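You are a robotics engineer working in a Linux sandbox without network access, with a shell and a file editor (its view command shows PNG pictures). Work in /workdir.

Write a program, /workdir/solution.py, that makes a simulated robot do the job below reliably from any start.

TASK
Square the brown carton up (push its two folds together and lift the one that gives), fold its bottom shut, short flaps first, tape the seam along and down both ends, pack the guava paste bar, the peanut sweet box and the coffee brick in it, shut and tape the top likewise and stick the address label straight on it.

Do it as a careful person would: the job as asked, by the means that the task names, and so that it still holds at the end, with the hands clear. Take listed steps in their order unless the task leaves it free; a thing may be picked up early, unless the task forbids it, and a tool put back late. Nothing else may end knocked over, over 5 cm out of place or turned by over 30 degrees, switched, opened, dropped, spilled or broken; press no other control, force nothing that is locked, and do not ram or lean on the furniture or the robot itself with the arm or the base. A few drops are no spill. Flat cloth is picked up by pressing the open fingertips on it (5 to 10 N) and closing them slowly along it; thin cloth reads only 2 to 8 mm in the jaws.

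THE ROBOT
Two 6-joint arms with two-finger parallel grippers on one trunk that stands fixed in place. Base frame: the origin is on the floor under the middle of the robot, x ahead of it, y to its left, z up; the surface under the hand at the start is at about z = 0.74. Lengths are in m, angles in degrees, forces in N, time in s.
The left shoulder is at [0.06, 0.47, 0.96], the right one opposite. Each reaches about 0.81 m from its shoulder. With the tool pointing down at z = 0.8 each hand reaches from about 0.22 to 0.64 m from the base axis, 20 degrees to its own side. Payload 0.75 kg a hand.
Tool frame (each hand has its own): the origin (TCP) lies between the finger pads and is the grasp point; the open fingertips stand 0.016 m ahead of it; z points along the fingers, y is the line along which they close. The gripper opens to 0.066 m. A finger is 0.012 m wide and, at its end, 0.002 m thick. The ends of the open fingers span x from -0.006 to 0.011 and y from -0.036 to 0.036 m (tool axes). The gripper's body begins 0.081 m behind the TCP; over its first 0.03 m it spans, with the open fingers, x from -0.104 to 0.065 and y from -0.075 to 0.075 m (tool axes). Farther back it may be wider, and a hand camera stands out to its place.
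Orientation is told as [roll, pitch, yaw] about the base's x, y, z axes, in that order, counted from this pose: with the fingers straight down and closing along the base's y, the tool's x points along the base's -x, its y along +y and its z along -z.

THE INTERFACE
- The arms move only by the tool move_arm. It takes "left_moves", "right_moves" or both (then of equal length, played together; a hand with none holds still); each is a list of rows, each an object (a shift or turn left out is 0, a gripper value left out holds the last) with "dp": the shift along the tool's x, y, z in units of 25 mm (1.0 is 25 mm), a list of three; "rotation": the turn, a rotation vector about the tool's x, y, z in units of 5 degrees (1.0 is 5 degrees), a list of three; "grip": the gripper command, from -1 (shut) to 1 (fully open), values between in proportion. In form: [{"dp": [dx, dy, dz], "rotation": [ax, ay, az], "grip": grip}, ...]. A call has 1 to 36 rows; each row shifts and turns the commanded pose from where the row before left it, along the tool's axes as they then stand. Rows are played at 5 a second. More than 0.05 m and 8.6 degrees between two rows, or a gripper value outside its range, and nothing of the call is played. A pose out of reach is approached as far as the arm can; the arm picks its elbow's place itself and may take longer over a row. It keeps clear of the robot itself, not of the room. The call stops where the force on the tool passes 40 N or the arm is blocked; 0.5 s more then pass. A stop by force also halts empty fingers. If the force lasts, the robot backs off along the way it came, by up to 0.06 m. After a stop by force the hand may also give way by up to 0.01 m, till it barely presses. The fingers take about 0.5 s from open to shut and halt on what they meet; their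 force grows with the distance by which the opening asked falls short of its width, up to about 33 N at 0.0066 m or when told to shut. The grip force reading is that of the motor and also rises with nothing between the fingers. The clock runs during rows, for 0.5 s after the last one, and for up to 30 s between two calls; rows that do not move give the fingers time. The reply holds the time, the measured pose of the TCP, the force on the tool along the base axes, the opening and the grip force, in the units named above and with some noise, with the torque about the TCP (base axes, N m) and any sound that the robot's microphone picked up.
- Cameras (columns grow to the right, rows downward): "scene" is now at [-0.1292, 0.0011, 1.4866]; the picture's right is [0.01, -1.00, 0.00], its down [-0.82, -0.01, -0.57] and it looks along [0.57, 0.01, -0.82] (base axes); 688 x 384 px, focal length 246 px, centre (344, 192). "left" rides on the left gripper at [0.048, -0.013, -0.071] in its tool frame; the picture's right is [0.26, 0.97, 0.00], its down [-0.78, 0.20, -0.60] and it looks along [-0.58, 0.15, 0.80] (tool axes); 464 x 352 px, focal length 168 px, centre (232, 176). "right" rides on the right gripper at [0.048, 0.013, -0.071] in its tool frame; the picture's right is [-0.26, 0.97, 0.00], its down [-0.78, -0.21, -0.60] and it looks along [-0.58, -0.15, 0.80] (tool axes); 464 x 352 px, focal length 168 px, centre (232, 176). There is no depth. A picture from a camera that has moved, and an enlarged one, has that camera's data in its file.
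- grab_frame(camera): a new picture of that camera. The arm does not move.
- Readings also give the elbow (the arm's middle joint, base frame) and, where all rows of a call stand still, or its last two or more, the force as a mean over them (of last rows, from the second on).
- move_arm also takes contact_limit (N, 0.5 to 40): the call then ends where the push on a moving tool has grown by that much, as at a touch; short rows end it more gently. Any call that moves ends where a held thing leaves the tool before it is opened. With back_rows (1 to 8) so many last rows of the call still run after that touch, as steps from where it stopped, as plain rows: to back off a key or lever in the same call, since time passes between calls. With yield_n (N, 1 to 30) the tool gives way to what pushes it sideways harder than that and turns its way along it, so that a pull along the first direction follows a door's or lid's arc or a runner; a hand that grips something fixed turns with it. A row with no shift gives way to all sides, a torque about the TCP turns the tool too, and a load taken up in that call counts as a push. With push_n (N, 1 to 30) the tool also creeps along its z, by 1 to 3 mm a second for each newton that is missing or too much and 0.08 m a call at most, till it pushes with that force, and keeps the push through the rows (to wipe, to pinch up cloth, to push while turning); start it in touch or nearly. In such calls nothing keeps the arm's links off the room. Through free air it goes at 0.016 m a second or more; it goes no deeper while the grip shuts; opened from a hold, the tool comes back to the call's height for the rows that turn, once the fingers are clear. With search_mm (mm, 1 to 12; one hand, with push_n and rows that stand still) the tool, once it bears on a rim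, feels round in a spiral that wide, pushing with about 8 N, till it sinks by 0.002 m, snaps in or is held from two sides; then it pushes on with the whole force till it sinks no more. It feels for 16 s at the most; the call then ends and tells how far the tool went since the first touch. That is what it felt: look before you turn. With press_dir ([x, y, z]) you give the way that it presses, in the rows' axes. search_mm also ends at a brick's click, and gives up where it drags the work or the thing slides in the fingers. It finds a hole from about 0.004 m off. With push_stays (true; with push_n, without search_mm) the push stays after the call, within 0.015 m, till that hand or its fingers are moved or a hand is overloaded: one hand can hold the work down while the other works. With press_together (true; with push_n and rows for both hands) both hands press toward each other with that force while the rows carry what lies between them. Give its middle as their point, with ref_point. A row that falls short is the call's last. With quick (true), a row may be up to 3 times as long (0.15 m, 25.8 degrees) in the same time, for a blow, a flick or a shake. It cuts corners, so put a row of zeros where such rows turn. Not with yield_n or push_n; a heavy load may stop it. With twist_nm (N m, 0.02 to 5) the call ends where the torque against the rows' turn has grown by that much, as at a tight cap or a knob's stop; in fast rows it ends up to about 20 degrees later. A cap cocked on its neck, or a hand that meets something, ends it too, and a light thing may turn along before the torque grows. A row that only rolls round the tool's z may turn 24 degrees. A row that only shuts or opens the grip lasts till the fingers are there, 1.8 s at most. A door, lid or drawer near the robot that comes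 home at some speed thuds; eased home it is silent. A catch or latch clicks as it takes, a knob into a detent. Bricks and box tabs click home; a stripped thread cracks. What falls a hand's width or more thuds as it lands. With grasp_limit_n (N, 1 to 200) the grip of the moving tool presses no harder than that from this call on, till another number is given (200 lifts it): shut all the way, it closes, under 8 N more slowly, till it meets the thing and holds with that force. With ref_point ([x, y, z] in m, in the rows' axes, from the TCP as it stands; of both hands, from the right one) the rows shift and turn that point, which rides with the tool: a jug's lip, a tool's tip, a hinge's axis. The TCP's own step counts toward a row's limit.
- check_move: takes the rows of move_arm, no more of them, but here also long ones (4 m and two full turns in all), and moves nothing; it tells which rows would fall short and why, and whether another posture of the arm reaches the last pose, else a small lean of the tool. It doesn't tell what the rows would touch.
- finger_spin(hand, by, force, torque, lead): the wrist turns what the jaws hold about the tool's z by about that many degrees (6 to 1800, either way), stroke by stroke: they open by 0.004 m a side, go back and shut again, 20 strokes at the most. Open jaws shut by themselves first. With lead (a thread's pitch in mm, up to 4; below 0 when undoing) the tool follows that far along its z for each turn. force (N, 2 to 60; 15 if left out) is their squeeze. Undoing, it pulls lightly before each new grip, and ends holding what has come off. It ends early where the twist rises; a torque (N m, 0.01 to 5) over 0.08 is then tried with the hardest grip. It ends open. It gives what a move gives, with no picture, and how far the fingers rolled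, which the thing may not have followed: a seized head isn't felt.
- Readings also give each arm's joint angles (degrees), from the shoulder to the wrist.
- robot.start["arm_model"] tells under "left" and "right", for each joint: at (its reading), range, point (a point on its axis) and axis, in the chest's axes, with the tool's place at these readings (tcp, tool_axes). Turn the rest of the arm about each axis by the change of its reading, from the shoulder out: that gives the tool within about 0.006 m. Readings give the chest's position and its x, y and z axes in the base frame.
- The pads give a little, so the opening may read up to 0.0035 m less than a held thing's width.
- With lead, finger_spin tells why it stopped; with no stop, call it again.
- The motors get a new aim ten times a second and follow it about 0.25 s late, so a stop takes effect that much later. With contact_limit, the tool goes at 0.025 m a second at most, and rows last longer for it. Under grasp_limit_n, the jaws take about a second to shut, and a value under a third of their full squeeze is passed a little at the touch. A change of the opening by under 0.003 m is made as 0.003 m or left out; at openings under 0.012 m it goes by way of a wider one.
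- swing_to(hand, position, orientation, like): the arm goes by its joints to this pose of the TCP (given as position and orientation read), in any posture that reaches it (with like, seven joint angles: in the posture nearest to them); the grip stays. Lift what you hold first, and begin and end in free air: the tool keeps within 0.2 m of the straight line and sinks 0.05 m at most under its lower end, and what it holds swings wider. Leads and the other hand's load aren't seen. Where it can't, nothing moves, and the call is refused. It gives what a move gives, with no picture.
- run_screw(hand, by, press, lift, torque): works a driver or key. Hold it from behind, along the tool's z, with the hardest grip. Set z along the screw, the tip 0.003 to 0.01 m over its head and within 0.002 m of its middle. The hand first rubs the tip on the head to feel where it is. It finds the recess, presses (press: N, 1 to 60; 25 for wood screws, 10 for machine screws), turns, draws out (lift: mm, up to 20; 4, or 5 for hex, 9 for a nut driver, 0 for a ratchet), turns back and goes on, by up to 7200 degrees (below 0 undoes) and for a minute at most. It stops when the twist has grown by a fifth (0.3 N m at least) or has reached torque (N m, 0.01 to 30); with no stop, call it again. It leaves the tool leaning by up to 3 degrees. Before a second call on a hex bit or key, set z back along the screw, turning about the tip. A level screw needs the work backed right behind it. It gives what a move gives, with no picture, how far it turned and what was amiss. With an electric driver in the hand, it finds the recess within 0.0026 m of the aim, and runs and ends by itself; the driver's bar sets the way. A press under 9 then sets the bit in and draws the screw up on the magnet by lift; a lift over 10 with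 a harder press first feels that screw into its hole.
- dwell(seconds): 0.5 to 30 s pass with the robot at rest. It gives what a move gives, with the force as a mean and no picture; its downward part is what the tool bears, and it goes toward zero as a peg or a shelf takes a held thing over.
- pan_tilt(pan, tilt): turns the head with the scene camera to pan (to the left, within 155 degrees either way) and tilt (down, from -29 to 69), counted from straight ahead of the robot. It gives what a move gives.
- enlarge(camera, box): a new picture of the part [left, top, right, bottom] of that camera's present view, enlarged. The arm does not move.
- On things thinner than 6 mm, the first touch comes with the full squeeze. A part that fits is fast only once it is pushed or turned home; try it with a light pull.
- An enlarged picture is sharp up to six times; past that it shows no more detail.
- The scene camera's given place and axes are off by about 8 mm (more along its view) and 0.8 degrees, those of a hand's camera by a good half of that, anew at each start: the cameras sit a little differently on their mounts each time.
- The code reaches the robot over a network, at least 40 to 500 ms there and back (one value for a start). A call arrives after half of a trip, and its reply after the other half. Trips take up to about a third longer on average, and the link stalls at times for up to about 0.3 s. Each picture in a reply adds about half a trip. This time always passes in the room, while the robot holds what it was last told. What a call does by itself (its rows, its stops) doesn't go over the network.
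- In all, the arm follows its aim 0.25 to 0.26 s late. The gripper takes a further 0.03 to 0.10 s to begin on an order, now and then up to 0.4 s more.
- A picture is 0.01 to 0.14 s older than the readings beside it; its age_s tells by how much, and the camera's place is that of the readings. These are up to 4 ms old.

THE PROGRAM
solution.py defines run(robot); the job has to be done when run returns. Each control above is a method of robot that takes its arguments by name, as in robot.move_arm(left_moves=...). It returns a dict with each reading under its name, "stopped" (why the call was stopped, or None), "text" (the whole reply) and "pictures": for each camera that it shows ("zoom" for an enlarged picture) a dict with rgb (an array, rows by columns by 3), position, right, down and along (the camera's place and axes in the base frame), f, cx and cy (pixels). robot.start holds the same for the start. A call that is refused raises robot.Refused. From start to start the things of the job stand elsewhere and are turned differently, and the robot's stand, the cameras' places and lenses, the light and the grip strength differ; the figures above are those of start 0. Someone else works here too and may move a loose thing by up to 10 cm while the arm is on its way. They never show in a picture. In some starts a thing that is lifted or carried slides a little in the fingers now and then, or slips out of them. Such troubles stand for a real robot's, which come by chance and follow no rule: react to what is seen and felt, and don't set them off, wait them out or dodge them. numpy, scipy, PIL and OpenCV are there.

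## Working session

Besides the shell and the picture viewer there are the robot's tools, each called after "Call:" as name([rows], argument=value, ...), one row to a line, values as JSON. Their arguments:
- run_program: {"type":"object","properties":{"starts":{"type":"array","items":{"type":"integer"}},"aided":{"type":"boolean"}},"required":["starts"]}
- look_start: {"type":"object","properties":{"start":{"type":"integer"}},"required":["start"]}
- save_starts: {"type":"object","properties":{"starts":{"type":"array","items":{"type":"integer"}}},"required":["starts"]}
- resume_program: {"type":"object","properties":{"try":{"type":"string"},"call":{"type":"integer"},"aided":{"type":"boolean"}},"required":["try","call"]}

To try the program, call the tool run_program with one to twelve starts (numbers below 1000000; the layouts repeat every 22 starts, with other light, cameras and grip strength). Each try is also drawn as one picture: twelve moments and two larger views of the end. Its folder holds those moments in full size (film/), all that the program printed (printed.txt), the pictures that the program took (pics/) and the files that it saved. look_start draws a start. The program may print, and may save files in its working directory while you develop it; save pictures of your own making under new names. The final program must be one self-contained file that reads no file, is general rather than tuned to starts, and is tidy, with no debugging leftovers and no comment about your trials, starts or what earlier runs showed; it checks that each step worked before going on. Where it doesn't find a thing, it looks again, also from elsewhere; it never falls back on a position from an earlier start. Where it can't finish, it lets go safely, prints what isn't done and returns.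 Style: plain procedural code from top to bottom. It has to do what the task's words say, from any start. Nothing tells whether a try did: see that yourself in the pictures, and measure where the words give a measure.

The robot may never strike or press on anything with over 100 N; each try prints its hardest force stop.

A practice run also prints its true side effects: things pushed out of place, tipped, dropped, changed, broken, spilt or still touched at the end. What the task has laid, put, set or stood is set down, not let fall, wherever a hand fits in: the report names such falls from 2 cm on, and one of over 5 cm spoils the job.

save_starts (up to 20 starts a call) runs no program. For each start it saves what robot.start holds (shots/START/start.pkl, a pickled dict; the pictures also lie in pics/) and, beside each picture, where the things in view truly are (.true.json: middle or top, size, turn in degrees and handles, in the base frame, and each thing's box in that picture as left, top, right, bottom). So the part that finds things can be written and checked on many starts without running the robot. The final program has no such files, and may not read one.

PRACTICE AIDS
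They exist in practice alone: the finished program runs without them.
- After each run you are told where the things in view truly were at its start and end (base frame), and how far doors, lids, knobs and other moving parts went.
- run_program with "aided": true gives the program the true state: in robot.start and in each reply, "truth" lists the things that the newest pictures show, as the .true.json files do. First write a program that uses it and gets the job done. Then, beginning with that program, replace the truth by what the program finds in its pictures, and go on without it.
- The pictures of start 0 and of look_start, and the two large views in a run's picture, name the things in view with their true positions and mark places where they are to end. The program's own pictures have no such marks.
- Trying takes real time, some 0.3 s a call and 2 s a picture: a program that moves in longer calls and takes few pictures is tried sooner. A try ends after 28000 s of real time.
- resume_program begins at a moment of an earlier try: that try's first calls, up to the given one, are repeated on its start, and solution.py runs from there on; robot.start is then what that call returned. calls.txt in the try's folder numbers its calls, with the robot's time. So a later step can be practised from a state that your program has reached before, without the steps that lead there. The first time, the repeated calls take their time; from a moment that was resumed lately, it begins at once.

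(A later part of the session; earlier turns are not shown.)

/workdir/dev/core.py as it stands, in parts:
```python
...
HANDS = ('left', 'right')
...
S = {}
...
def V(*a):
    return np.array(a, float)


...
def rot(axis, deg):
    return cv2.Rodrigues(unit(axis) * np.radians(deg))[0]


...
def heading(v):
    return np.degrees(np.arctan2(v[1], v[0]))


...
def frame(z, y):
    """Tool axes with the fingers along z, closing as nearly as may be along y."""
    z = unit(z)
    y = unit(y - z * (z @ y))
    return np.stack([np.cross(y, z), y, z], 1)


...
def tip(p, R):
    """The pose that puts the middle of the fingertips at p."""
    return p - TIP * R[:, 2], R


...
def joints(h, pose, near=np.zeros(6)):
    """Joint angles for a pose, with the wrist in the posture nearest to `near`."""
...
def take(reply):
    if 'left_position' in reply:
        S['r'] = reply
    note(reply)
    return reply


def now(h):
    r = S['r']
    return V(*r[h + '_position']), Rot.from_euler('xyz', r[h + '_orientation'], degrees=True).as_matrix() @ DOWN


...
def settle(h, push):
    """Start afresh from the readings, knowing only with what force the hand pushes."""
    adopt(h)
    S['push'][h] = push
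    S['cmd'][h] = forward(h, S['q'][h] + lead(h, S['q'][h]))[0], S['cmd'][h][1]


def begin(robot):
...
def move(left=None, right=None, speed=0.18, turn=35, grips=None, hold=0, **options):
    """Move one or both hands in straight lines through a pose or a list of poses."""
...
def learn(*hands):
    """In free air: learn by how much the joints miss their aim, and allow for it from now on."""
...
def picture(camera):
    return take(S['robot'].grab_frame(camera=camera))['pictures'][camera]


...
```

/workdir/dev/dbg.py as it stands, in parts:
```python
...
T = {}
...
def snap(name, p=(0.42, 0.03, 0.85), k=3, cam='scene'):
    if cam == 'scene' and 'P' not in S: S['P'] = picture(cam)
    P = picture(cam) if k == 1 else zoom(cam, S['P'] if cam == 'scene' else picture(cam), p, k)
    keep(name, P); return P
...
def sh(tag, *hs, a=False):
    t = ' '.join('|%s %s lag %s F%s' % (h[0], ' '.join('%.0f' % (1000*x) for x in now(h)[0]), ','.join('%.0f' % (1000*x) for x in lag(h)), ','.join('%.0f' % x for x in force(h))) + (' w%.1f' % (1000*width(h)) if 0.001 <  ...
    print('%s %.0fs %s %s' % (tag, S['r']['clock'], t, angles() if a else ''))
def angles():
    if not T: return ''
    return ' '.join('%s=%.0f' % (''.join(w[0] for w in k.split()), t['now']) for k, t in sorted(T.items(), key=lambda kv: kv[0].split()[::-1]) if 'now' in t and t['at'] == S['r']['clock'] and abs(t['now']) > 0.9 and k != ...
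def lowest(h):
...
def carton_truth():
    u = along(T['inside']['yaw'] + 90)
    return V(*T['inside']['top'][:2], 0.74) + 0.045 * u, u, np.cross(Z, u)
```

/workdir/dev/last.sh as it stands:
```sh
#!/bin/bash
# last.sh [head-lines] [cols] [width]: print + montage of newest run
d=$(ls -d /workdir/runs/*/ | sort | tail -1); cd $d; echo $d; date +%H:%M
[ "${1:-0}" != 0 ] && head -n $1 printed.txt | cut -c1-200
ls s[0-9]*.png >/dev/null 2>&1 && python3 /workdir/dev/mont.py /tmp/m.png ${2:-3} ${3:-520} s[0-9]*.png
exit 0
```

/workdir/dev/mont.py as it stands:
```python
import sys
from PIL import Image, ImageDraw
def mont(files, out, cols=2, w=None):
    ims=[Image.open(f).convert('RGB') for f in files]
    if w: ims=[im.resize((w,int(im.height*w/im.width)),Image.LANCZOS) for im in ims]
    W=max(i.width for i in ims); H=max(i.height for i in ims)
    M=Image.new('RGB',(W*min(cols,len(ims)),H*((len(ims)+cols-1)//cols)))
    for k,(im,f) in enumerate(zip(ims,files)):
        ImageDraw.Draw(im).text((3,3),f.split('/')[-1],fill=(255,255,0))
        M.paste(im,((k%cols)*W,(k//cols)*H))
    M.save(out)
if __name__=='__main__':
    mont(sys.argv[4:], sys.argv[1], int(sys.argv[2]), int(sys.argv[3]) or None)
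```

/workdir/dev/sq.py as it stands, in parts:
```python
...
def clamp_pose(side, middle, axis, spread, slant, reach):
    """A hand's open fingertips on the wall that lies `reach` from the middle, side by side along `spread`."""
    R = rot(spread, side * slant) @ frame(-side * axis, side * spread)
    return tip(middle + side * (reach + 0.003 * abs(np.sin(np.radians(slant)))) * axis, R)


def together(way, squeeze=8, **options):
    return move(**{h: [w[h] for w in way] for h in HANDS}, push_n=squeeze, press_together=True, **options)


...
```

Call:
resume_program(try="033_start5", call=22, aided=true)

```text
start 5: the program ran to its end; ended at 51 s after 5 calls; force stops 0; side effects: none; picture: runs/034_start5/film.png
truly, at the start (base frame, m): brown carton middle [0.386, 0.149, 0.742], turned -90.0 degrees; guava paste bar middle [0.328, 0.419, 0.759], turned 126.0 degrees; brown carton inside top [0.342, 0.149, 0.828], turned -90.0 degrees; peanut sweet box middle [0.555, 0.333, 0.759], turned -58.0 degrees; coffee brick middle [0.679, 0.294, 0.761], turned -110.0 degrees; address label middle [0.41, -0.486, 0.815], turned -89.0 degrees; brown carton left wall middle [0.386, 0.184, 0.749], turned to 2.0 degrees (shut 90.0, open 0.0); brown carton left top flap middle [0.476, 0.185, 0.749], turned to 0.0 degrees (shut 90.0, open 0.0); brown carton left bottom flap middle [0.296, 0.184, 0.749], turned to 0.0 degrees (shut 90.0, open 0.0); brown carton back bottom flap middle [0.293, -0.021, 0.752], turned to 0.0 degrees (shut 90.0, open 0.0); brown carton front top flap middle [0.48, 0.149, 0.742], turned to 0.0 degrees (shut 90.0, open 0.0); brown carton back wall middle [0.387, -0.021, 0.752], turned to 178.0 degrees (shut 90.0,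 open 0.0); brown carton front bottom flap middle [0.293, 0.148, 0.742], turned to 0.0 degrees (shut 90.0, open 0.0); brown carton back top flap middle [0.481, -0.02, 0.752], turned to 0.0 degrees (shut 90.0, open 0.0)
truly, at the end (base frame, m): brown carton middle [0.405, 0.054, 0.742], turned -89.0 degrees; guava paste bar middle [0.328, 0.419, 0.759], turned 126.0 degrees; peanut sweet box middle [0.555, 0.333, 0.759], turned -58.0 degrees; coffee brick middle [0.679, 0.294, 0.761], turned -110.0 degrees; address label middle [0.41, -0.486, 0.815], turned -89.0 degrees; brown carton left wall middle [0.403, 0.151, 0.825], turned to 72.7 degrees (shut 90.0, open 0.0); brown carton back wall middle [0.406, 0.004, 0.908], turned to 107.3 degrees (shut 90.0, open 0.0); brown carton right wall middle [0.408, -0.093, 0.824], turned to 72.7 degrees (shut 90.0, open 0.0); brown carton left top flap middle [0.493, 0.153, 0.825], turned to 0.0 degrees (shut 90.0, open 0.0); brown carton back top flap middle [0.5, 0.006, 0.908], turned to 0.2 degrees (shut 90.0, open 0.0); brown carton right top flap middle [0.498, -0.091, 0.824], turned to -0.1 degrees (shut 90.0, open 0.0); brown carton left bottom flap middle [0.313, 0.149, 0.825], turned to 0.0 degrees (shut 90.0, open 0.0); brown carton back bottom flap middle [0.312, 0.002, 0.908], turned to 0.2 degrees (shut 90.0, open 0.0); brown carton right bottom flap middle [0.318, -0.095, 0.824], turned to -0.1 degrees (shut 90.0, open 0.0); brown carton front top flap middle [0.499, 0.056, 0.742], turned to 0.1 degrees (shut 90.0, open 0.0); brown carton front bottom flap middle [0.311, 0.052, 0.742], turned to 0.6 degrees (shut 90.0, open 0.0)
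truly, parts that move: brown carton left wall turns from 90 (shut) to 0 (open) degrees: 2 at the start, 2 to 135 on the way, 72.7 at the end; brown carton left top flap turns from 90 (shut) to 0 (open) degrees: 0 at the start, 0 to 0 on the way, 0 at the end; brown carton left bottom flap turns from 90 (shut) to 0 (open) degrees: 0 at the start, 0 to 0 on the way, 0 at the end; brown carton back bottom flap turns from 90 (shut) to 0 (open) degrees: 0 at the start, 0 to 0.2 on the way, 0.2 at the end; brown carton front top flap turns from 90 (shut) to 0 (open) degrees: 0 at the start, 0 to 0.3 on the way, 0.1 at the end; brown carton back wall turns from 90 (shut) to 0 (open) degrees: 178 at the start, 45 to 178 on the way, 107.3 at the end; brown carton front bottom flap turns from 90 (shut) to 0 (open) degrees: 0 at the start, 0 to 2.1 on the way, 0.6 at the end; brown carton back top flap turns from 90 (shut) to 0 (open) degrees: 0 at the start, 0 to 0.2 on the way, 0.2 at the end
clamp 49s |l 413 139 832 lag -9,4,4 F-5,12,3 w58.7 |r 414 -130 833 lag -10,-4,3 F-5,-10,4 w58.7 fbf=1 lw=92 in[359, 0, 828] -90.0
high 51s |l 430 116 935 lag 0,23,2 F0,-1,-5 w59.1 |r 429 -115 936 lag 1,-24,-5 F-6,-3,4 w59.1 lw=73 in[360, 53, 828] -89.0
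```

```bash
cd /workdir/dev; ./last.sh 0 3 460
```

```text
/workdir/runs/034_start5/
03:32
```

View /tmp/m.png

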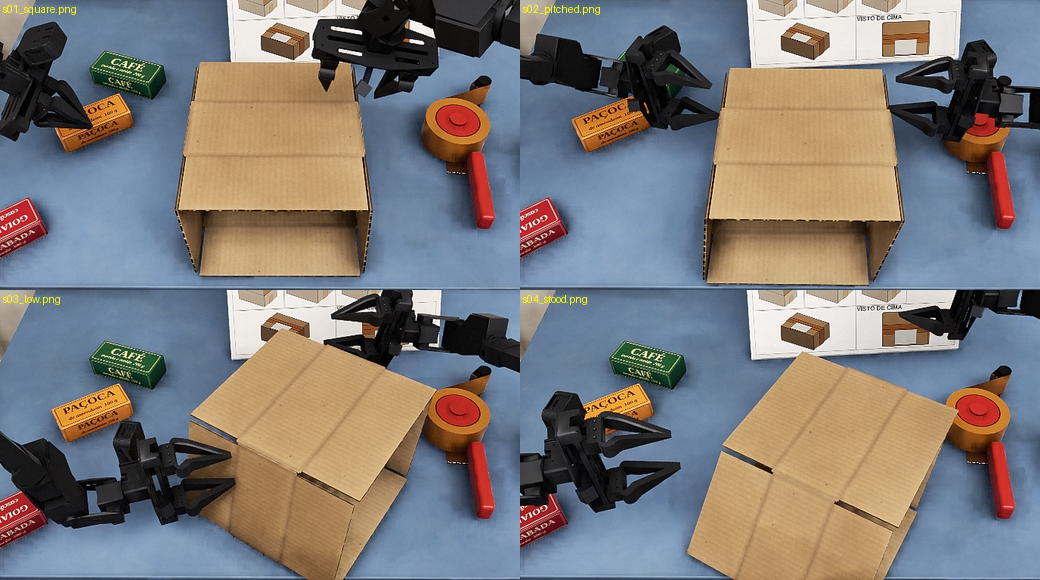

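```bash
cd /workdir/dev; sed -i 's|^ls s\[0-9\]|rm -f /tmp/m.png; ls s[0-9]|' last.sh; ls ../runs/034_start5/film; cat ../runs/034_start5/calls.txt | tail -6; python3 -c "
from PIL import Image
import glob
f=sorted(glob.glob('/workdir/runs/034_start5/film/*'));print(Image.open(f[0]).size)"
```

```text
00_0s.png
01_6s.png
02_11s.png
03_17s.png
04_24s.png
05_35s.png
06_35s.png
07_41s.png
08_41s.png
09_41s.png
10_49s.png
11_51s.png
22 40.9 s grab_frame
23 41.0 s grab_frame
24 44.5 s move_arm
25 45.6 s move_arm
26 48.8 s move_arm
27 50.8 s move_arm
(640, 400)
```

View /workdir/runs/034_start5/film.png

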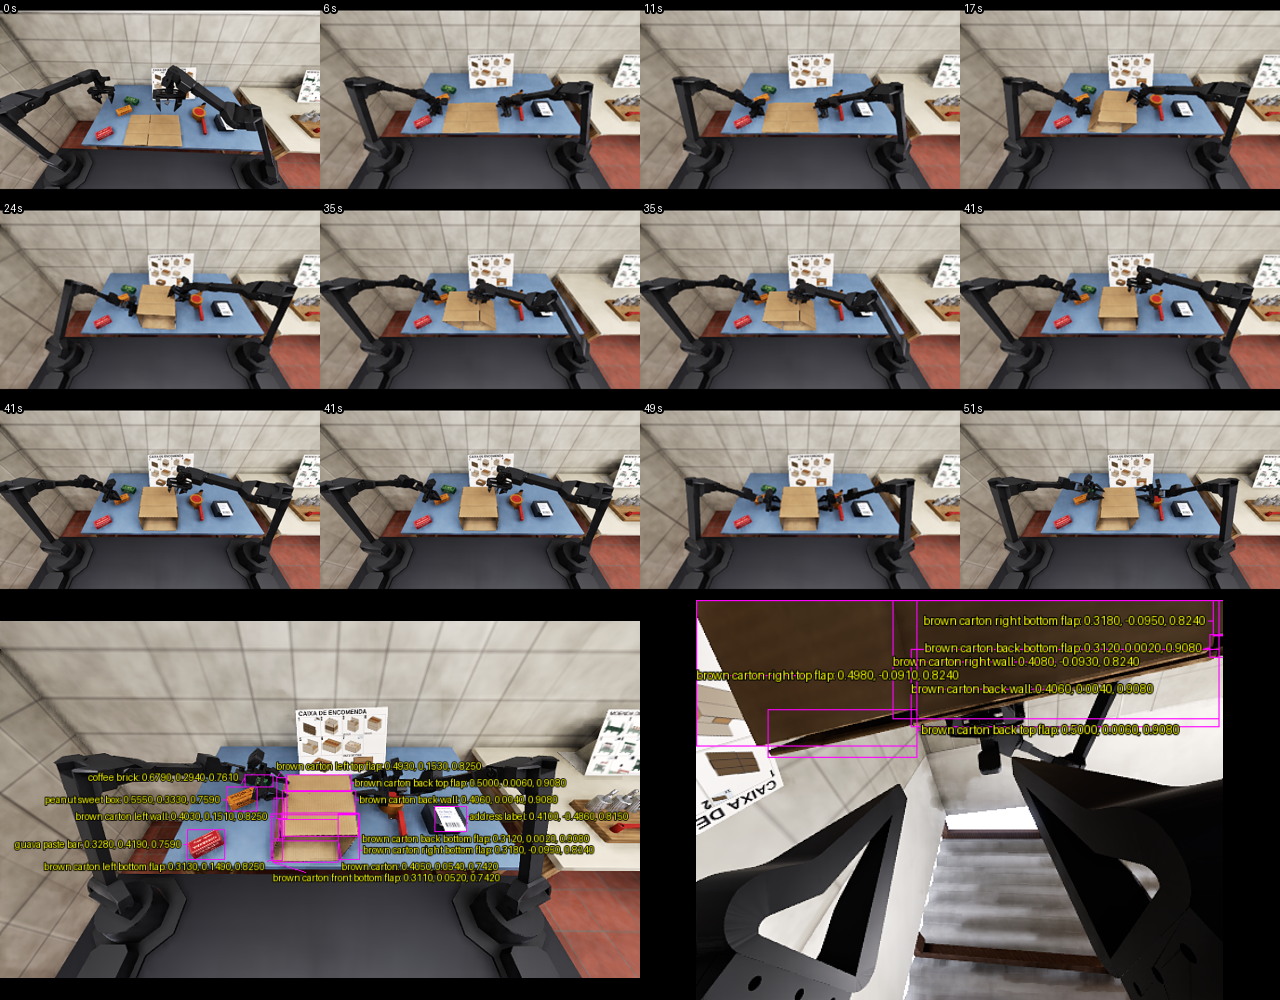

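```bash
cd /workdir/dev; cat > e13.py <<'E'
def run(robot):
    begin(robot)
    picture('scene'); c,u,v=carton_truth(); yaw=heading(u)
    def hands(middle, yaw, pitch, slants, reach=0.1235):
        Q = rot(Z, yaw) @ rot(Y, pitch)
        return {h: clamp_pose(side, middle, Q @ Y, Q @ X, slant, reach) for h, side, slant in zip(HANDS, (1, -1), slants)}
    m = c + 0.0885 * Z
    move(**hands(m + 0.08 * Z, yaw, 0, (25, 25), 0.17), grips={'left': 0.8, 'right': 0.8})
    move(**hands(m, yaw, 0, (25, 25), 0.145)); learn(*HANDS)
    together([hands(m, yaw, 0, (25, 25))], speed=0.04, hold=10); sh('clamp',*HANDS,a=True)
    for z in (0.01,0.02,0.03,0.05,0.08):
        together([hands(m+z*Z, yaw, 0, (25, 25))], speed=0.03); sh('up',*HANDS,a=True)
    snap('up'); print(S['r']['text'][:600])
E
cat core.py dbg.py sq.py e13.py > ../solution.py
```

```text
(no output)
```

Call:
resume_program(try="033_start5", call=22, aided=true)

```text
start 5: the program crashed; ended at 41 s after 1 calls; force stops 0; side effects: none; picture: runs/035_start5/film.png
truly, at the start (base frame, m): brown carton middle [0.386, 0.149, 0.742], turned -90.0 degrees; guava paste bar middle [0.328, 0.419, 0.759], turned 126.0 degrees; brown carton inside top [0.342, 0.149, 0.828], turned -90.0 degrees; peanut sweet box middle [0.555, 0.333, 0.759], turned -58.0 degrees; coffee brick middle [0.679, 0.294, 0.761], turned -110.0 degrees; address label middle [0.41, -0.486, 0.815], turned -89.0 degrees; brown carton left wall middle [0.386, 0.184, 0.749], turned to 2.0 degrees (shut 90.0, open 0.0); brown carton left top flap middle [0.476, 0.185, 0.749], turned to 0.0 degrees (shut 90.0, open 0.0); brown carton left bottom flap middle [0.296, 0.184, 0.749], turned to 0.0 degrees (shut 90.0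, open 0.0); brown carton back bottom flap middle [0.293, -0.021, 0.752], turned to 0.0 degrees (shut 90.0, open 0.0); brown carton front top flap middle [0.48, 0.149, 0.742], turned to 0.0 degrees (shut 90.0, open 0.0); brown carton back wall middle [0.387, -0.021, 0.752], turned to 178.0 degrees (shut 90.0, open 0.0); brown carton front bottom flap middle [0.293, 0.148, 0.742], turned to 0.0 degrees (shut 90.0, open 0.0); brown carton back top flap middle [0.481, -0.02, 0.752], turned to 0.0 degrees (shut 90.0, open 0.0)
truly, at the end (base frame, m): brown carton middle [0.404, 0.0, 0.742], turned -90.0 degrees; guava paste bar middle [0.328, 0.419, 0.759], turned 126.0 degrees; peanut sweet box middle [0.555, 0.333, 0.759], turned -58.0 degrees; coffee brick middle [0.679, 0.294, 0.761], turned -110.0 degrees; address label middle [0.41, -0.486, 0.815], turned -89.0 degrees; brown carton back wall middle [0.403, 0.008, 0.915], turned to 87.5 degrees (shut 90.0, open 0.0); brown carton back top flap middle [0.497, 0.008, 0.915], turned to 0.1 degrees (shut 90.0, open 0.0); brown carton right wall middle [0.404, -0.118, 0.829], turned to 92.5 degrees (shut 90.0, open 0.0); brown carton back bottom flap middle [0.31, 0.008, 0.915], turned to 0.1 degrees (shut 90.0, open 0.0); brown carton right top flap middle [0.494, -0.118, 0.828], turned to -0.1 degrees (shut 90.0, open 0.0); brown carton left wall middle [0.403, 0.126, 0.829], turned to 92.5 degrees (shut 90.0, open 0.0); brown carton left top flap middle [0.493, 0.126, 0.829], turned to 0.0 degrees (shut 90.0, open 0.0); brown carton right bottom flap middle [0.314, -0.118, 0.828], turned to -0.1 degrees (shut 90.0, open 0.0); brown carton left bottom flap middle [0.313, 0.126, 0.829], turned to 0.0 degrees (shut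 90.0, open 0.0); brown carton front top flap middle [0.497, 0.001, 0.742], turned to 0.3 degrees (shut 90.0, open 0.0); brown carton front bottom flap middle [0.31, 0.0, 0.743], turned to 1.0 degrees (shut 90.0, open 0.0)
truly, parts that move: brown carton left wall turns from 90 (shut) to 0 (open) degrees: 2 at the start, 2 to 93 on the way, 92.5 at the end; brown carton left top flap turns from 90 (shut) to 0 (open) degrees: 0 at the start, 0 to 0 on the way, 0 at the end; brown carton left bottom flap turns from 90 (shut) to 0 (open) degrees: 0 at the start, 0 to 0 on the way, 0 at the end; brown carton back bottom flap turns from 90 (shut) to 0 (open) degrees: 0 at the start, 0 to 0.1 on the way, 0.1 at the end; brown carton front top flap turns from 90 (shut) to 0 (open) degrees: 0 at the start, 0 to 0.3 on the way, 0.3 at the end; brown carton back wall turns from 90 (shut) to 0 (open) degrees: 178 at the start, 87 to 178 on the way, 87.5 at the end; brown carton front bottom flap turns from 90 (shut) to 0 (open) degrees: 0 at the start, 0 to 1 on the way, 1 at the end; brown carton back top flap turns from 90 (shut) to 0 (open) degrees: 0 at the start, 0 to 0.1 on the way, 0.1 at the end
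Traceback (most recent call last):
  File "solution.py", line 419, in run
    picture('scene'); c,u,v=carton_truth(); yaw=heading(u)
                            ~~~~~~~~~~~~^^
  File "solution.py", line 328, in carton_truth
    u = along(T['inside']['yaw'] + 90)
              ~^^^^^^^^^^
KeyError: 'inside'
```

```bash
cd /workdir/dev; python3 - <<'E'
s=open('dbg.py').read()
s=s.replace("""+ ' in%s %s' % ([round(1000*x) for x in T['inside']['top']], T['inside']['yaw'])""","""+ ''.join(' %s%s %s' % (k[:2], [round(1000*x) for x in T[k].get('top', T[k].get('centre'))], T[k].get('yaw','')) for k in ([k for k in ('inside','brown carton','back wall') if k in T and T[k]['at'] == S['r']['clock']][:1]))""")
open('dbg.py','w').write(s)
E
sed -i "s/c,u,v=carton_truth(); yaw=heading(u)/c,yaw=V(0.404,0,0.74),0/" e13.py; cat core.py dbg.py sq.py e13.py > ../solution.py
```

```text
(no output)
```

Call:
resume_program(try="033_start5", call=22, aided=true)

```text
start 5: the program ran to its end; ended at 55 s after 11 calls; force stops 0; side effects: yd carton right is still touched; yd carton left is still touched; yd carton does not stay where it was left; picture: runs/036_start5/film.png
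truly, at the start (base frame, m): brown carton middle [0.386, 0.149, 0.742], turned -90.0 degrees; guava paste bar middle [0.328, 0.419, 0.759], turned 126.0 degrees; brown carton inside top [0.342, 0.149, 0.828], turned -90.0 degrees; peanut sweet box middle [0.555, 0.333, 0.759], turned -58.0 degrees; coffee brick middle [0.679, 0.294, 0.761], turned -110.0 degrees; address label middle [0.41, -0.486, 0.815], turned -89.0 degrees; brown carton left wall middle [0.386, 0.184, 0.749], turned to 2.0 degrees (shut 90.0, open 0.0); brown carton left top flap middle [0.476, 0.185, 0.749], turned to 0.0 degrees (shut 90.0, open 0.0); brown carton left bottom flap middle [0.296, 0.184, 0.749], turned to 0.0 degrees (shut 90.0, open 0.0); brown carton back bottom flap middle [0.293, -0.021, 0.752], turned to 0.0 degrees (shut 90.0, open 0.0); brown carton front top flap middle [0.48, 0.149, 0.742], turned to 0.0 degrees (shut 90.0, open 0.0); brown carton back wall middle [0.387, -0.021, 0.752], turned to 178.0 degrees (shut 90.0, open 0.0); brown carton front bottom flap middle [0.293, 0.148, 0.742], turned to 0.0 degrees (shut 90.0, open 0.0); brown carton back top flap middle [0.481, -0.02, 0.752], turned to 0.0 degrees (shut 90.0, open 0.0)
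truly, at the end (base frame, m): brown carton middle [0.404, 0.001, 0.742], turned -89.0 degrees; guava paste bar middle [0.328, 0.419, 0.759], turned 126.0 degrees; peanut sweet box middle [0.555, 0.333, 0.759], turned -58.0 degrees; coffee brick middle [0.679, 0.294, 0.761], turned -110.0 degrees; address label middle [0.41, -0.486, 0.815], turned -89.0 degrees; brown carton left wall middle [0.403, 0.121, 0.829], turned to 88.7 degrees (shut 90.0, open 0.0); brown carton right wall middle [0.406, -0.123, 0.83], turned to 88.7 degrees (shut 90.0, open 0.0); brown carton left top flap middle [0.493, 0.122, 0.829], turned to 0.0 degrees (shut 90.0, open 0.0); brown carton right top flap middle [0.496, -0.121, 0.83], turned to -0.1 degrees (shut 90.0, open 0.0); brown carton back wall middle [0.404, -0.002, 0.916], turned to 91.3 degrees (shut 90.0, open 0.0); brown carton left bottom flap middle [0.313, 0.12, 0.829], turned to 0.0 degrees (shut 90.0, open 0.0); brown carton right bottom flap middle [0.316, -0.124, 0.83], turned to -0.1 degrees (shut 90.0, open 0.0); brown carton back top flap middle [0.498, -0.001, 0.916], turned to 0.1 degrees (shut 90.0, open 0.0); brown carton back bottom flap middle [0.311, -0.003, 0.916], turned to 0.1 degrees (shut 90.0, open 0.0); brown carton front top flap middle [0.498, 0.002, 0.743], turned to 0.3 degrees (shut 90.0, open 0.0); red tape gun middle [0.495, -0.309, 0.769], turned -5.0 degrees
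truly, parts that move: brown carton left wall turns from 90 (shut) to 0 (open) degrees: 2 at the start, 2 to 93 on the way, 88.7 at the end; brown carton left top flap turns from 90 (shut) to 0 (open) degrees: 0 at the start, 0 to 0 on the way, 0 at the end; brown carton left bottom flap turns from 90 (shut) to 0 (open) degrees: 0 at the start, 0 to 0 on the way, 0 at the end; brown carton back bottom flap turns from 90 (shut) to 0 (open) degrees: 0 at the start, 0 to 0.1 on the way, 0.1 at the end; brown carton front top flap turns from 90 (shut) to 0 (open) degrees: 0 at the start, 0 to 0.3 on the way, 0.3 at the end; brown carton back wall turns from 90 (shut) to 0 (open) degrees: 178 at the start, 87 to 178 on the way, 91.3 at the end; brown carton front bottom flap turns from 90 (shut) to 0 (open) degrees: 0 at the start, 0 to 1 on the way, 1 at the end; brown carton back top flap turns from 90 (shut) to 0 (open) degrees: 0 at the start, 0 to 0.1 on the way, 0.1 at the end
clamp 49s |l 413 135 832 lag -9,4,3 F-5,11,4 w58.7 |r 414 -134 832 lag -10,-5,3 F-5,-10,4 w58.7 lw=89 rw=89 br[404, 0, 742] -90.0
up 50s |l 415 134 844 lag -11,5,2 F6,5,-6 w58.7 |r 415 -134 844 lag -11,-5,1 F5,-6,-6 w58.7 lw=89 rw=89 br[404, 1, 742] -89.0
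up 51s |l 416 134 852 lag -12,4,3 F6,6,-6 w58.7 |r 418 -135 852 lag -14,-4,3 F7,-6,-7 w58.7 lw=89 rw=89 br[404, 1, 742] -89.0
up 52s |l 418 134 860 lag -13,4,6 F6,8,-7 w58.7 |r 419 -135 860 lag -15,-4,5 F6,-9,-6 w58.7 lw=89 rw=89 br[404, 1, 742] -89.0
up 53s |l 418 135 877 lag -14,4,8 F2,11,-6 w58.7 |r 419 -135 879 lag -15,-3,6 F3,-11,-6 w58.7 lw=89 rw=89 br[405, 1, 742] -89.0
up 55s |l 422 134 909 lag -18,5,6 F0,13,-6 w58.7 |r 422 -136 911 lag -18,-3,4 F1,-12,-6 w58.7 lw=89 rw=89 br[404, 1, 742] -89.0
clock: 54.7
left_position: [0.4218, 0.1339, 0.9094]
left_orientation: [1.4, -63.9, -88.6]
left_force: [0.0, 12.8, -5.6]
left_moment: [0.1, -0.02, -0.13]
left_gripper_width: 0.0587
left_grip_force: 0.0
left_joint angles: [24.0, 23.7, 0.0, 111.7, 88.5, 53.1, -129.2]
left_elbow: [0.2199, 0.399, 1.211]
right_position: [0.422, -0.136, 0.9113]
right_orientation: [-2.3, -63.7, 89.0]
right_force: [1.1, -12.4, -5.7]
right_moment: [0.13, 0.09, 0.32]
right_gripper_width: 0.0587
right_grip_force: 0.1
right_joint angles: [23.9, 23.0, 0.0, 112.2, 88.7, 52.7, -129.4]
right_elbow: [0.2181, -0.4, 1.2131]
left
```

```bash
cd /workdir/dev; cat > e13.py <<'E'
def run(robot):
    begin(robot)
    picture('scene'); c,yaw=V(0.404,0,0.74),0
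    def hands(middle, yaw, pitch, slants, reach=0.1235):
        Q = rot(Z, yaw) @ rot(Y, pitch)
        return {h: clamp_pose(side, middle, Q @ Y, Q @ X, slant, reach) for h, side, slant in zip(HANDS, (1, -1), slants)}
    m = c + 0.07 * Z - 0.008*X
    move(**hands(m + 0.08 * Z, yaw, 0, (25, 25), 0.17), grips={'left': 0.8, 'right': 0.8})
    for sl,g,f in ((25,0.8,18),(55,0.8,10),(25,-1,10)):
        move(**hands(m, yaw, 0, (sl, sl), 0.145),grips={'left': g, 'right': g},hold=2); learn(*HANDS)
        together([hands(m, yaw, 0, (sl, sl))],f, speed=0.04, hold=10); sh('clamp',*HANDS,a=True)
        together([hands(m+0.03*Z, yaw, 0, (sl, sl))],f, speed=0.06); sh('up',*HANDS,a=True)
        take(robot.dwell(seconds=2)); sh('dwell',a=True)
        snap('up',now('left')[0],6)
        together([hands(m, yaw, 0, (sl, sl))],f, speed=0.04)
        for h, side in zip(HANDS, (1, -1)): settle(h, -f * side * Y)
        move(**hands(m, yaw, 0, (sl, sl), 0.145), push={h: 0 * Z for h in HANDS}, speed=0.04)
E
cat core.py dbg.py sq.py e13.py > ../solution.py
```

```text
(no output)
```

Call:
resume_program(try="033_start5", call=22, aided=true)

```text
start 5: the program ran to its end; ended at 83 s after 24 calls; force stops 0; side effects: none; picture: runs/037_start5/film.png
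truly, at the start (base frame, m): brown carton middle [0.386, 0.149, 0.742], turned -90.0 degrees; guava paste bar middle [0.328, 0.419, 0.759], turned 126.0 degrees; brown carton inside top [0.342, 0.149, 0.828], turned -90.0 degrees; peanut sweet box middle [0.555, 0.333, 0.759], turned -58.0 degrees; coffee brick middle [0.679, 0.294, 0.761], turned -110.0 degrees; address label middle [0.41, -0.486, 0.815], turned -89.0 degrees; brown carton left wall middle [0.386, 0.184, 0.749], turned to 2.0 degrees (shut 90.0, open 0.0); brown carton left top flap middle [0.476, 0.185, 0.749], turned to 0.0 degrees (shut 90.0, open 0.0); brown carton left bottom flap middle [0.296, 0.184, 0.749], turned to 0.0 degrees (shut 90.0, open 0.0); brown carton back bottom flap middle [0.293, -0.021, 0.752], turned to 0.0 degrees (shut 90.0, open 0.0); brown carton front top flap middle [0.48, 0.149, 0.742], turned to 0.0 degrees (shut 90.0, open 0.0); brown carton back wall middle [0.387, -0.021, 0.752], turned to 178.0 degrees (shut 90.0, open 0.0); brown carton front bottom flap middle [0.293, 0.148, 0.742], turned to 0.0 degrees (shut 90.0, open 0.0); brown carton back top flap middle [0.481, -0.02, 0.752], turned to 0.0 degrees (shut 90.0, open 0.0)
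truly, at the end (base frame, m): brown carton middle [0.423, 0.078, 0.742], turned -90.0 degrees; guava paste bar middle [0.328, 0.419, 0.759], turned 126.0 degrees; brown carton inside top [0.378, 0.078, 0.828], turned -90.0 degrees; peanut sweet box middle [0.555, 0.333, 0.759], turned -58.0 degrees; coffee brick middle [0.679, 0.294, 0.761], turned -110.0 degrees; address label middle [0.41, -0.486, 0.815], turned -89.0 degrees; brown carton left wall middle [0.423, 0.132, 0.798], turned to 38.0 degrees (shut 90.0, open 0.0); brown carton right wall middle [0.423, -0.11, 0.795], turned to 38.0 degrees (shut 90.0, open 0.0); brown carton left bottom flap middle [0.333, 0.132, 0.798], turned to -0.0 degrees (shut 90.0, open 0.0); brown carton left top flap middle [0.512, 0.132, 0.798], turned to -0.0 degrees (shut 90.0, open 0.0); brown carton right bottom flap middle [0.333, -0.111, 0.794], turned to -0.2 degrees (shut 90.0, open 0.0); brown carton right top flap middle [0.513, -0.11, 0.795], turned to 0.3 degrees (shut 90.0, open 0.0); brown carton back wall middle [0.423, -0.056, 0.85], turned to 142.0 degrees (shut 90.0, open 0.0); brown carton front bottom flap middle [0.329, 0.078, 0.742], turned to 0.4 degrees (shut 90.0, open 0.0); brown carton back bottom flap middle [0.329, -0.056, 0.85], turned to 0.1 degrees (shut 90.0, open 0.0); brown carton front top flap middle [0.517, 0.078, 0.742], turned to 0.2 degrees (shut 90.0, open 0.0)
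truly, parts that move: brown carton left wall turns from 90 (shut) to 0 (open) degrees: 2 at the start, 2 to 93 on the way, 38 at the end; brown carton left top flap turns from 90 (shut) to 0 (open) degrees: 0 at the start, 0 to 0 on the way, -0 at the end; brown carton left bottom flap turns from 90 (shut) to 0 (open) degrees: 0 at the start, 0 to 0 on the way, -0 at the end; brown carton back bottom flap turns from 90 (shut) to 0 (open) degrees: 0 at the start, 0 to 0.1 on the way, 0.1 at the end; brown carton front top flap turns from 90 (shut) to 0 (open) degrees: 0 at the start, 0 to 0.3 on the way, 0.2 at the end; brown carton back wall turns from 90 (shut) to 0 (open) degrees: 178 at the start, 87 to 178 on the way, 142 at the end; brown carton front bottom flap turns from 90 (shut) to 0 (open) degrees: 0 at the start, 0 to 1 on the way, 0.4 at the end; brown carton back top flap turns from 90 (shut) to 0 (open) degrees: 0 at the start, 0 to 0.1 on the way, 0.1 at the end
clamp 49s |l 413 106 817 lag -17,33,-1 F-6,16,9 w59.1 |r 413 -107 818 lag -17,-32,-1 F-5,-16,8 w59.4 fbf=1 lw=46 rw=46 br[414, 10, 785] -86.0
up 51s |l 398 86 843 lag -2,52,3 F2,2,-4 w59.1 |r 396 -86 844 lag -0,-53,3 F4,-0,-6 w59.1 lw=34 rw=34 in[363, 59, 880] -88.0
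dwell 53s  lw=34 rw=34 in[363, 60, 880] -88.0
clamp 63s |l 412 135 820 lag -15,-0,2 F-6,15,4 w58.7 |r 407 -132 818 lag -11,-3,5 F-6,-14,4 w59.1 rtf=1 lw=73 rw=73 br[415, 21, 742] -93.0
up 64s |l 407 126 851 lag -11,9,2 F1,6,-3 w58.7 |r 406 -129 849 lag -10,-6,4 F-0,-8,-4 w59.1 rtf=1 lw=64 rw=64 br[414, 23, 760] -93.0
dwell 67s  rtf=1 lw=64 rw=64 br[414, 23, 761] -93.0
clamp 75s |l 407 110 816 lag -11,29,1 F-8,12,7 |r 410 -111 817 lag -14,-28,-1 F-4,-11,4 rtf=1 lw=37 rw=36 br[425, 36, 768] -88.0
up 76s |l 396 96 845 lag -0,42,2 F6,-3,-7 |r 396 -98 843 lag 0,-41,4 F3,1,-6 rtf=1 lw=32 rw=32 in[371, 73, 864] -89.0
dwell 79s  rtf=1 lw=32 rw=32 in[371, 74, 864] -89.0
```

```bash
cd /workdir/dev
cat > e13.py <<'E'
def run(robot):
    begin(robot)
    picture('scene'); c,yaw=V(0.404,0,0.74),0
    def hands(m,reach=0.1235,b=0):
        return {h: tip(m+side*reach*Y, rot(Z,side*b)@frame(-side*Y,-side*Z)) for h,side in zip(HANDS,(1,-1))}
    m = c + 0.135 * Z - 0.008*X
    print({h:(joints(h,p,S['q'][h]).round(),p[1][:,0]) for h,p in hands(m).items()})
    move(**hands(m + 0.05 * Z, 0.17), grips={'left': 0.6, 'right': 0.6})
    for f,b in ((8,0),(15,0),(8,40)):
        move(**hands(m, 0.145,b),hold=2); learn(*HANDS)
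        together([hands(m,0.1235,b)],f, speed=0.04, hold=10); sh('clamp',*HANDS,a=True)
        together([hands(m+0.015*Z,0.1235,b)],f, speed=0.03); sh('up',*HANDS,a=True)
        take(robot.dwell(seconds=2)); sh('dwell',a=True)
        snap('up',now('left')[0],6)
        together([hands(m,0.1235,b)],f, speed=0.04)
        for h, side in zip(HANDS, (1, -1)): settle(h, -f * side * Y)
        move(**hands(m, 0.145,b), push={h: 0 * Z for h in HANDS}, speed=0.04)
E
cat core.py dbg.py sq.py e13.py > ../solution.py
```

```text
(no output)
```

Call:
resume_program(try="033_start5", call=22, aided=true)

```text
start 5: the program ran to its end; ended at 79 s after 24 calls; force stops 0; side effects: yd carton left is still touched; picture: runs/038_start5/film.png
truly, at the start (base frame, m): brown carton middle [0.386, 0.149, 0.742], turned -90.0 degrees; guava paste bar middle [0.328, 0.419, 0.759], turned 126.0 degrees; brown carton inside top [0.342, 0.149, 0.828], turned -90.0 degrees; peanut sweet box middle [0.555, 0.333, 0.759], turned -58.0 degrees; coffee brick middle [0.679, 0.294, 0.761], turned -110.0 degrees; address label middle [0.41, -0.486, 0.815], turned -89.0 degrees; brown carton left wall middle [0.386, 0.184, 0.749], turned to 2.0 degrees (shut 90.0, open 0.0); brown carton left top flap middle [0.476, 0.185, 0.749], turned to 0.0 degrees (shut 90.0, open 0.0); brown carton left bottom flap middle [0.296, 0.184, 0.749], turned to 0.0 degrees (shut 90.0, open 0.0); brown carton back bottom flap middle [0.293, -0.021, 0.752], turned to 0.0 degrees (shut 90.0, open 0.0); brown carton front top flap middle [0.48, 0.149, 0.742], turned to 0.0 degrees (shut 90.0, open 0.0); brown carton back wall middle [0.387, -0.021, 0.752], turned to 178.0 degrees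 (shut 90.0, open 0.0); brown carton front bottom flap middle [0.293, 0.148, 0.742], turned to 0.0 degrees (shut 90.0, open 0.0); brown carton back top flap middle [0.481, -0.02, 0.752], turned to 0.0 degrees (shut 90.0, open 0.0)
truly, at the end (base frame, m): brown carton middle [0.413, -0.008, 0.742], turned -89.0 degrees; guava paste bar middle [0.328, 0.419, 0.759], turned 126.0 degrees; peanut sweet box middle [0.555, 0.333, 0.759], turned -58.0 degrees; coffee brick middle [0.679, 0.294, 0.761], turned -110.0 degrees; address label middle [0.41, -0.486, 0.815], turned -89.0 degrees; brown carton left wall middle [0.411, 0.137, 0.825], turned to 105.8 degrees (shut 90.0, open 0.0); brown carton right wall middle [0.414, -0.106, 0.826], turned to 105.8 degrees (shut 90.0, open 0.0); brown carton left bottom flap middle [0.321, 0.136, 0.825], turned to 0.0 degrees (shut 90.0, open 0.0); brown carton left top flap middle [0.501, 0.139, 0.826], turned to 0.0 degrees (shut 90.0, open 0.0); brown carton right bottom flap middle [0.324, -0.108, 0.826], turned to -0.1 degrees (shut 90.0, open 0.0); brown carton right top flap middle [0.504, -0.105, 0.827], turned to -0.1 degrees (shut 90.0, open 0.0); brown carton back wall middle [0.412, 0.039, 0.909], turned to 74.2 degrees (shut 90.0, open 0.0); brown carton back bottom flap middle [0.318, 0.037, 0.909], turned to 0.1 degrees (shut 90.0, open 0.0); brown carton back top flap middle [0.505, 0.04, 0.91], turned to 0.1 degrees (shut 90.0, open 0.0); red tape gun middle [0.495, -0.309, 0.769], turned -5.0 degrees; brown carton front bottom flap middle [0.32, -0.009, 0.742], turned to 1.2 degrees (shut 90.0, open 0.0)
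truly, parts that move: brown carton left wall turns from 90 (shut) to 0 (open) degrees: 2 at the start, 2 to 105.8 on the way, 105.8 at the end; brown carton left top flap turns from 90 (shut) to 0 (open) degrees: 0 at the start, 0 to 0 on the way, 0 at the end; brown carton left bottom flap turns from 90 (shut) to 0 (open) degrees: 0 at the start, 0 to 0 on the way, 0 at the end; brown carton back bottom flap turns from 90 (shut) to 0 (open) degrees: 0 at the start, 0 to 0.1 on the way, 0.1 at the end; brown carton front top flap turns from 90 (shut) to 0 (open) degrees: 0 at the start, 0 to 0.3 on the way, 0.3 at the end; brown carton back wall turns from 90 (shut) to 0 (open) degrees: 178 at the start, 74.2 to 178 on the way, 74.2 at the end; brown carton front bottom flap turns from 90 (shut) to 0 (open) degrees: 0 at the start, 0 to 1.2 on the way, 1.2 at the end; brown carton back top flap turns from 90 (shut) to 0 (open) degrees: 0 at the start, 0 to 0.1 on the way, 0.1 at the end
{'left': (array([ -21.,   40.,  116., -110.,   82.,   68.]), array([-1.,  0.,  0.])), 'right': (array([ 21.,  40., 116., -70., -82., 112.]), array([-1.,  0.,  0.]))}
clamp 49s |l 406 131 874 lag -10,8,1 F-6,10,5 w52.5 |r 408 -132 874 lag -11,-7,1 F-5,-10,5 w52.8 lw=89 rw=89 br[414, -1, 742] -89.0
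up 51s |l 406 130 886 lag -10,9,4 F5,4,-8 w52.8 |r 406 -132 887 lag -10,-7,3 F6,-5,-8 w53.1 fbf=1 lw=90 rw=90 br[413, -2, 755] -90.0
dwell 53s  fbf=1 lw=90 rw=90 br[413, -2, 755] -90.0
clamp 60s |l 418 130 873 lag -21,9,2 F-8,18,9 w52.1 |r 421 -132 874 lag -25,-7,1 F-6,-19,8 w52.5 lw=89 rw=89 br[428, -1, 742] -89.0
up 62s |l 418 130 882 lag -22,9,9 F6,12,-9 w52.8 |r 419 -132 884 lag -23,-7,6 F5,-12,-8 w53.1 fbf=1 lw=89 rw=89 br[427, -2, 751] -90.0
dwell 64s  fbf=1 lw=89 rw=89 br[427, -2, 751] -90.0
clamp 72s |l 398 128 869 lag -12,7,6 F-4,11,4 w52.8 |r 392 -122 872 lag -6,-13,3 F0,-13,6 w53.5 fbf=1 lw=91 rw=91 br[415, -1, 742] -90.0
up 74s |l 398 128 885 lag -12,7,5 F4,4,-8 w52.8 |r 390 -121 885 lag -4,-14,5 F7,-7,-8 w53.1 fbf=1 lw=89 rw=88 br[414, -3, 748] -91.0
dwell 76s  fbf=1 lw=89 rw=88 br[414, -3, 748] -91.0
```

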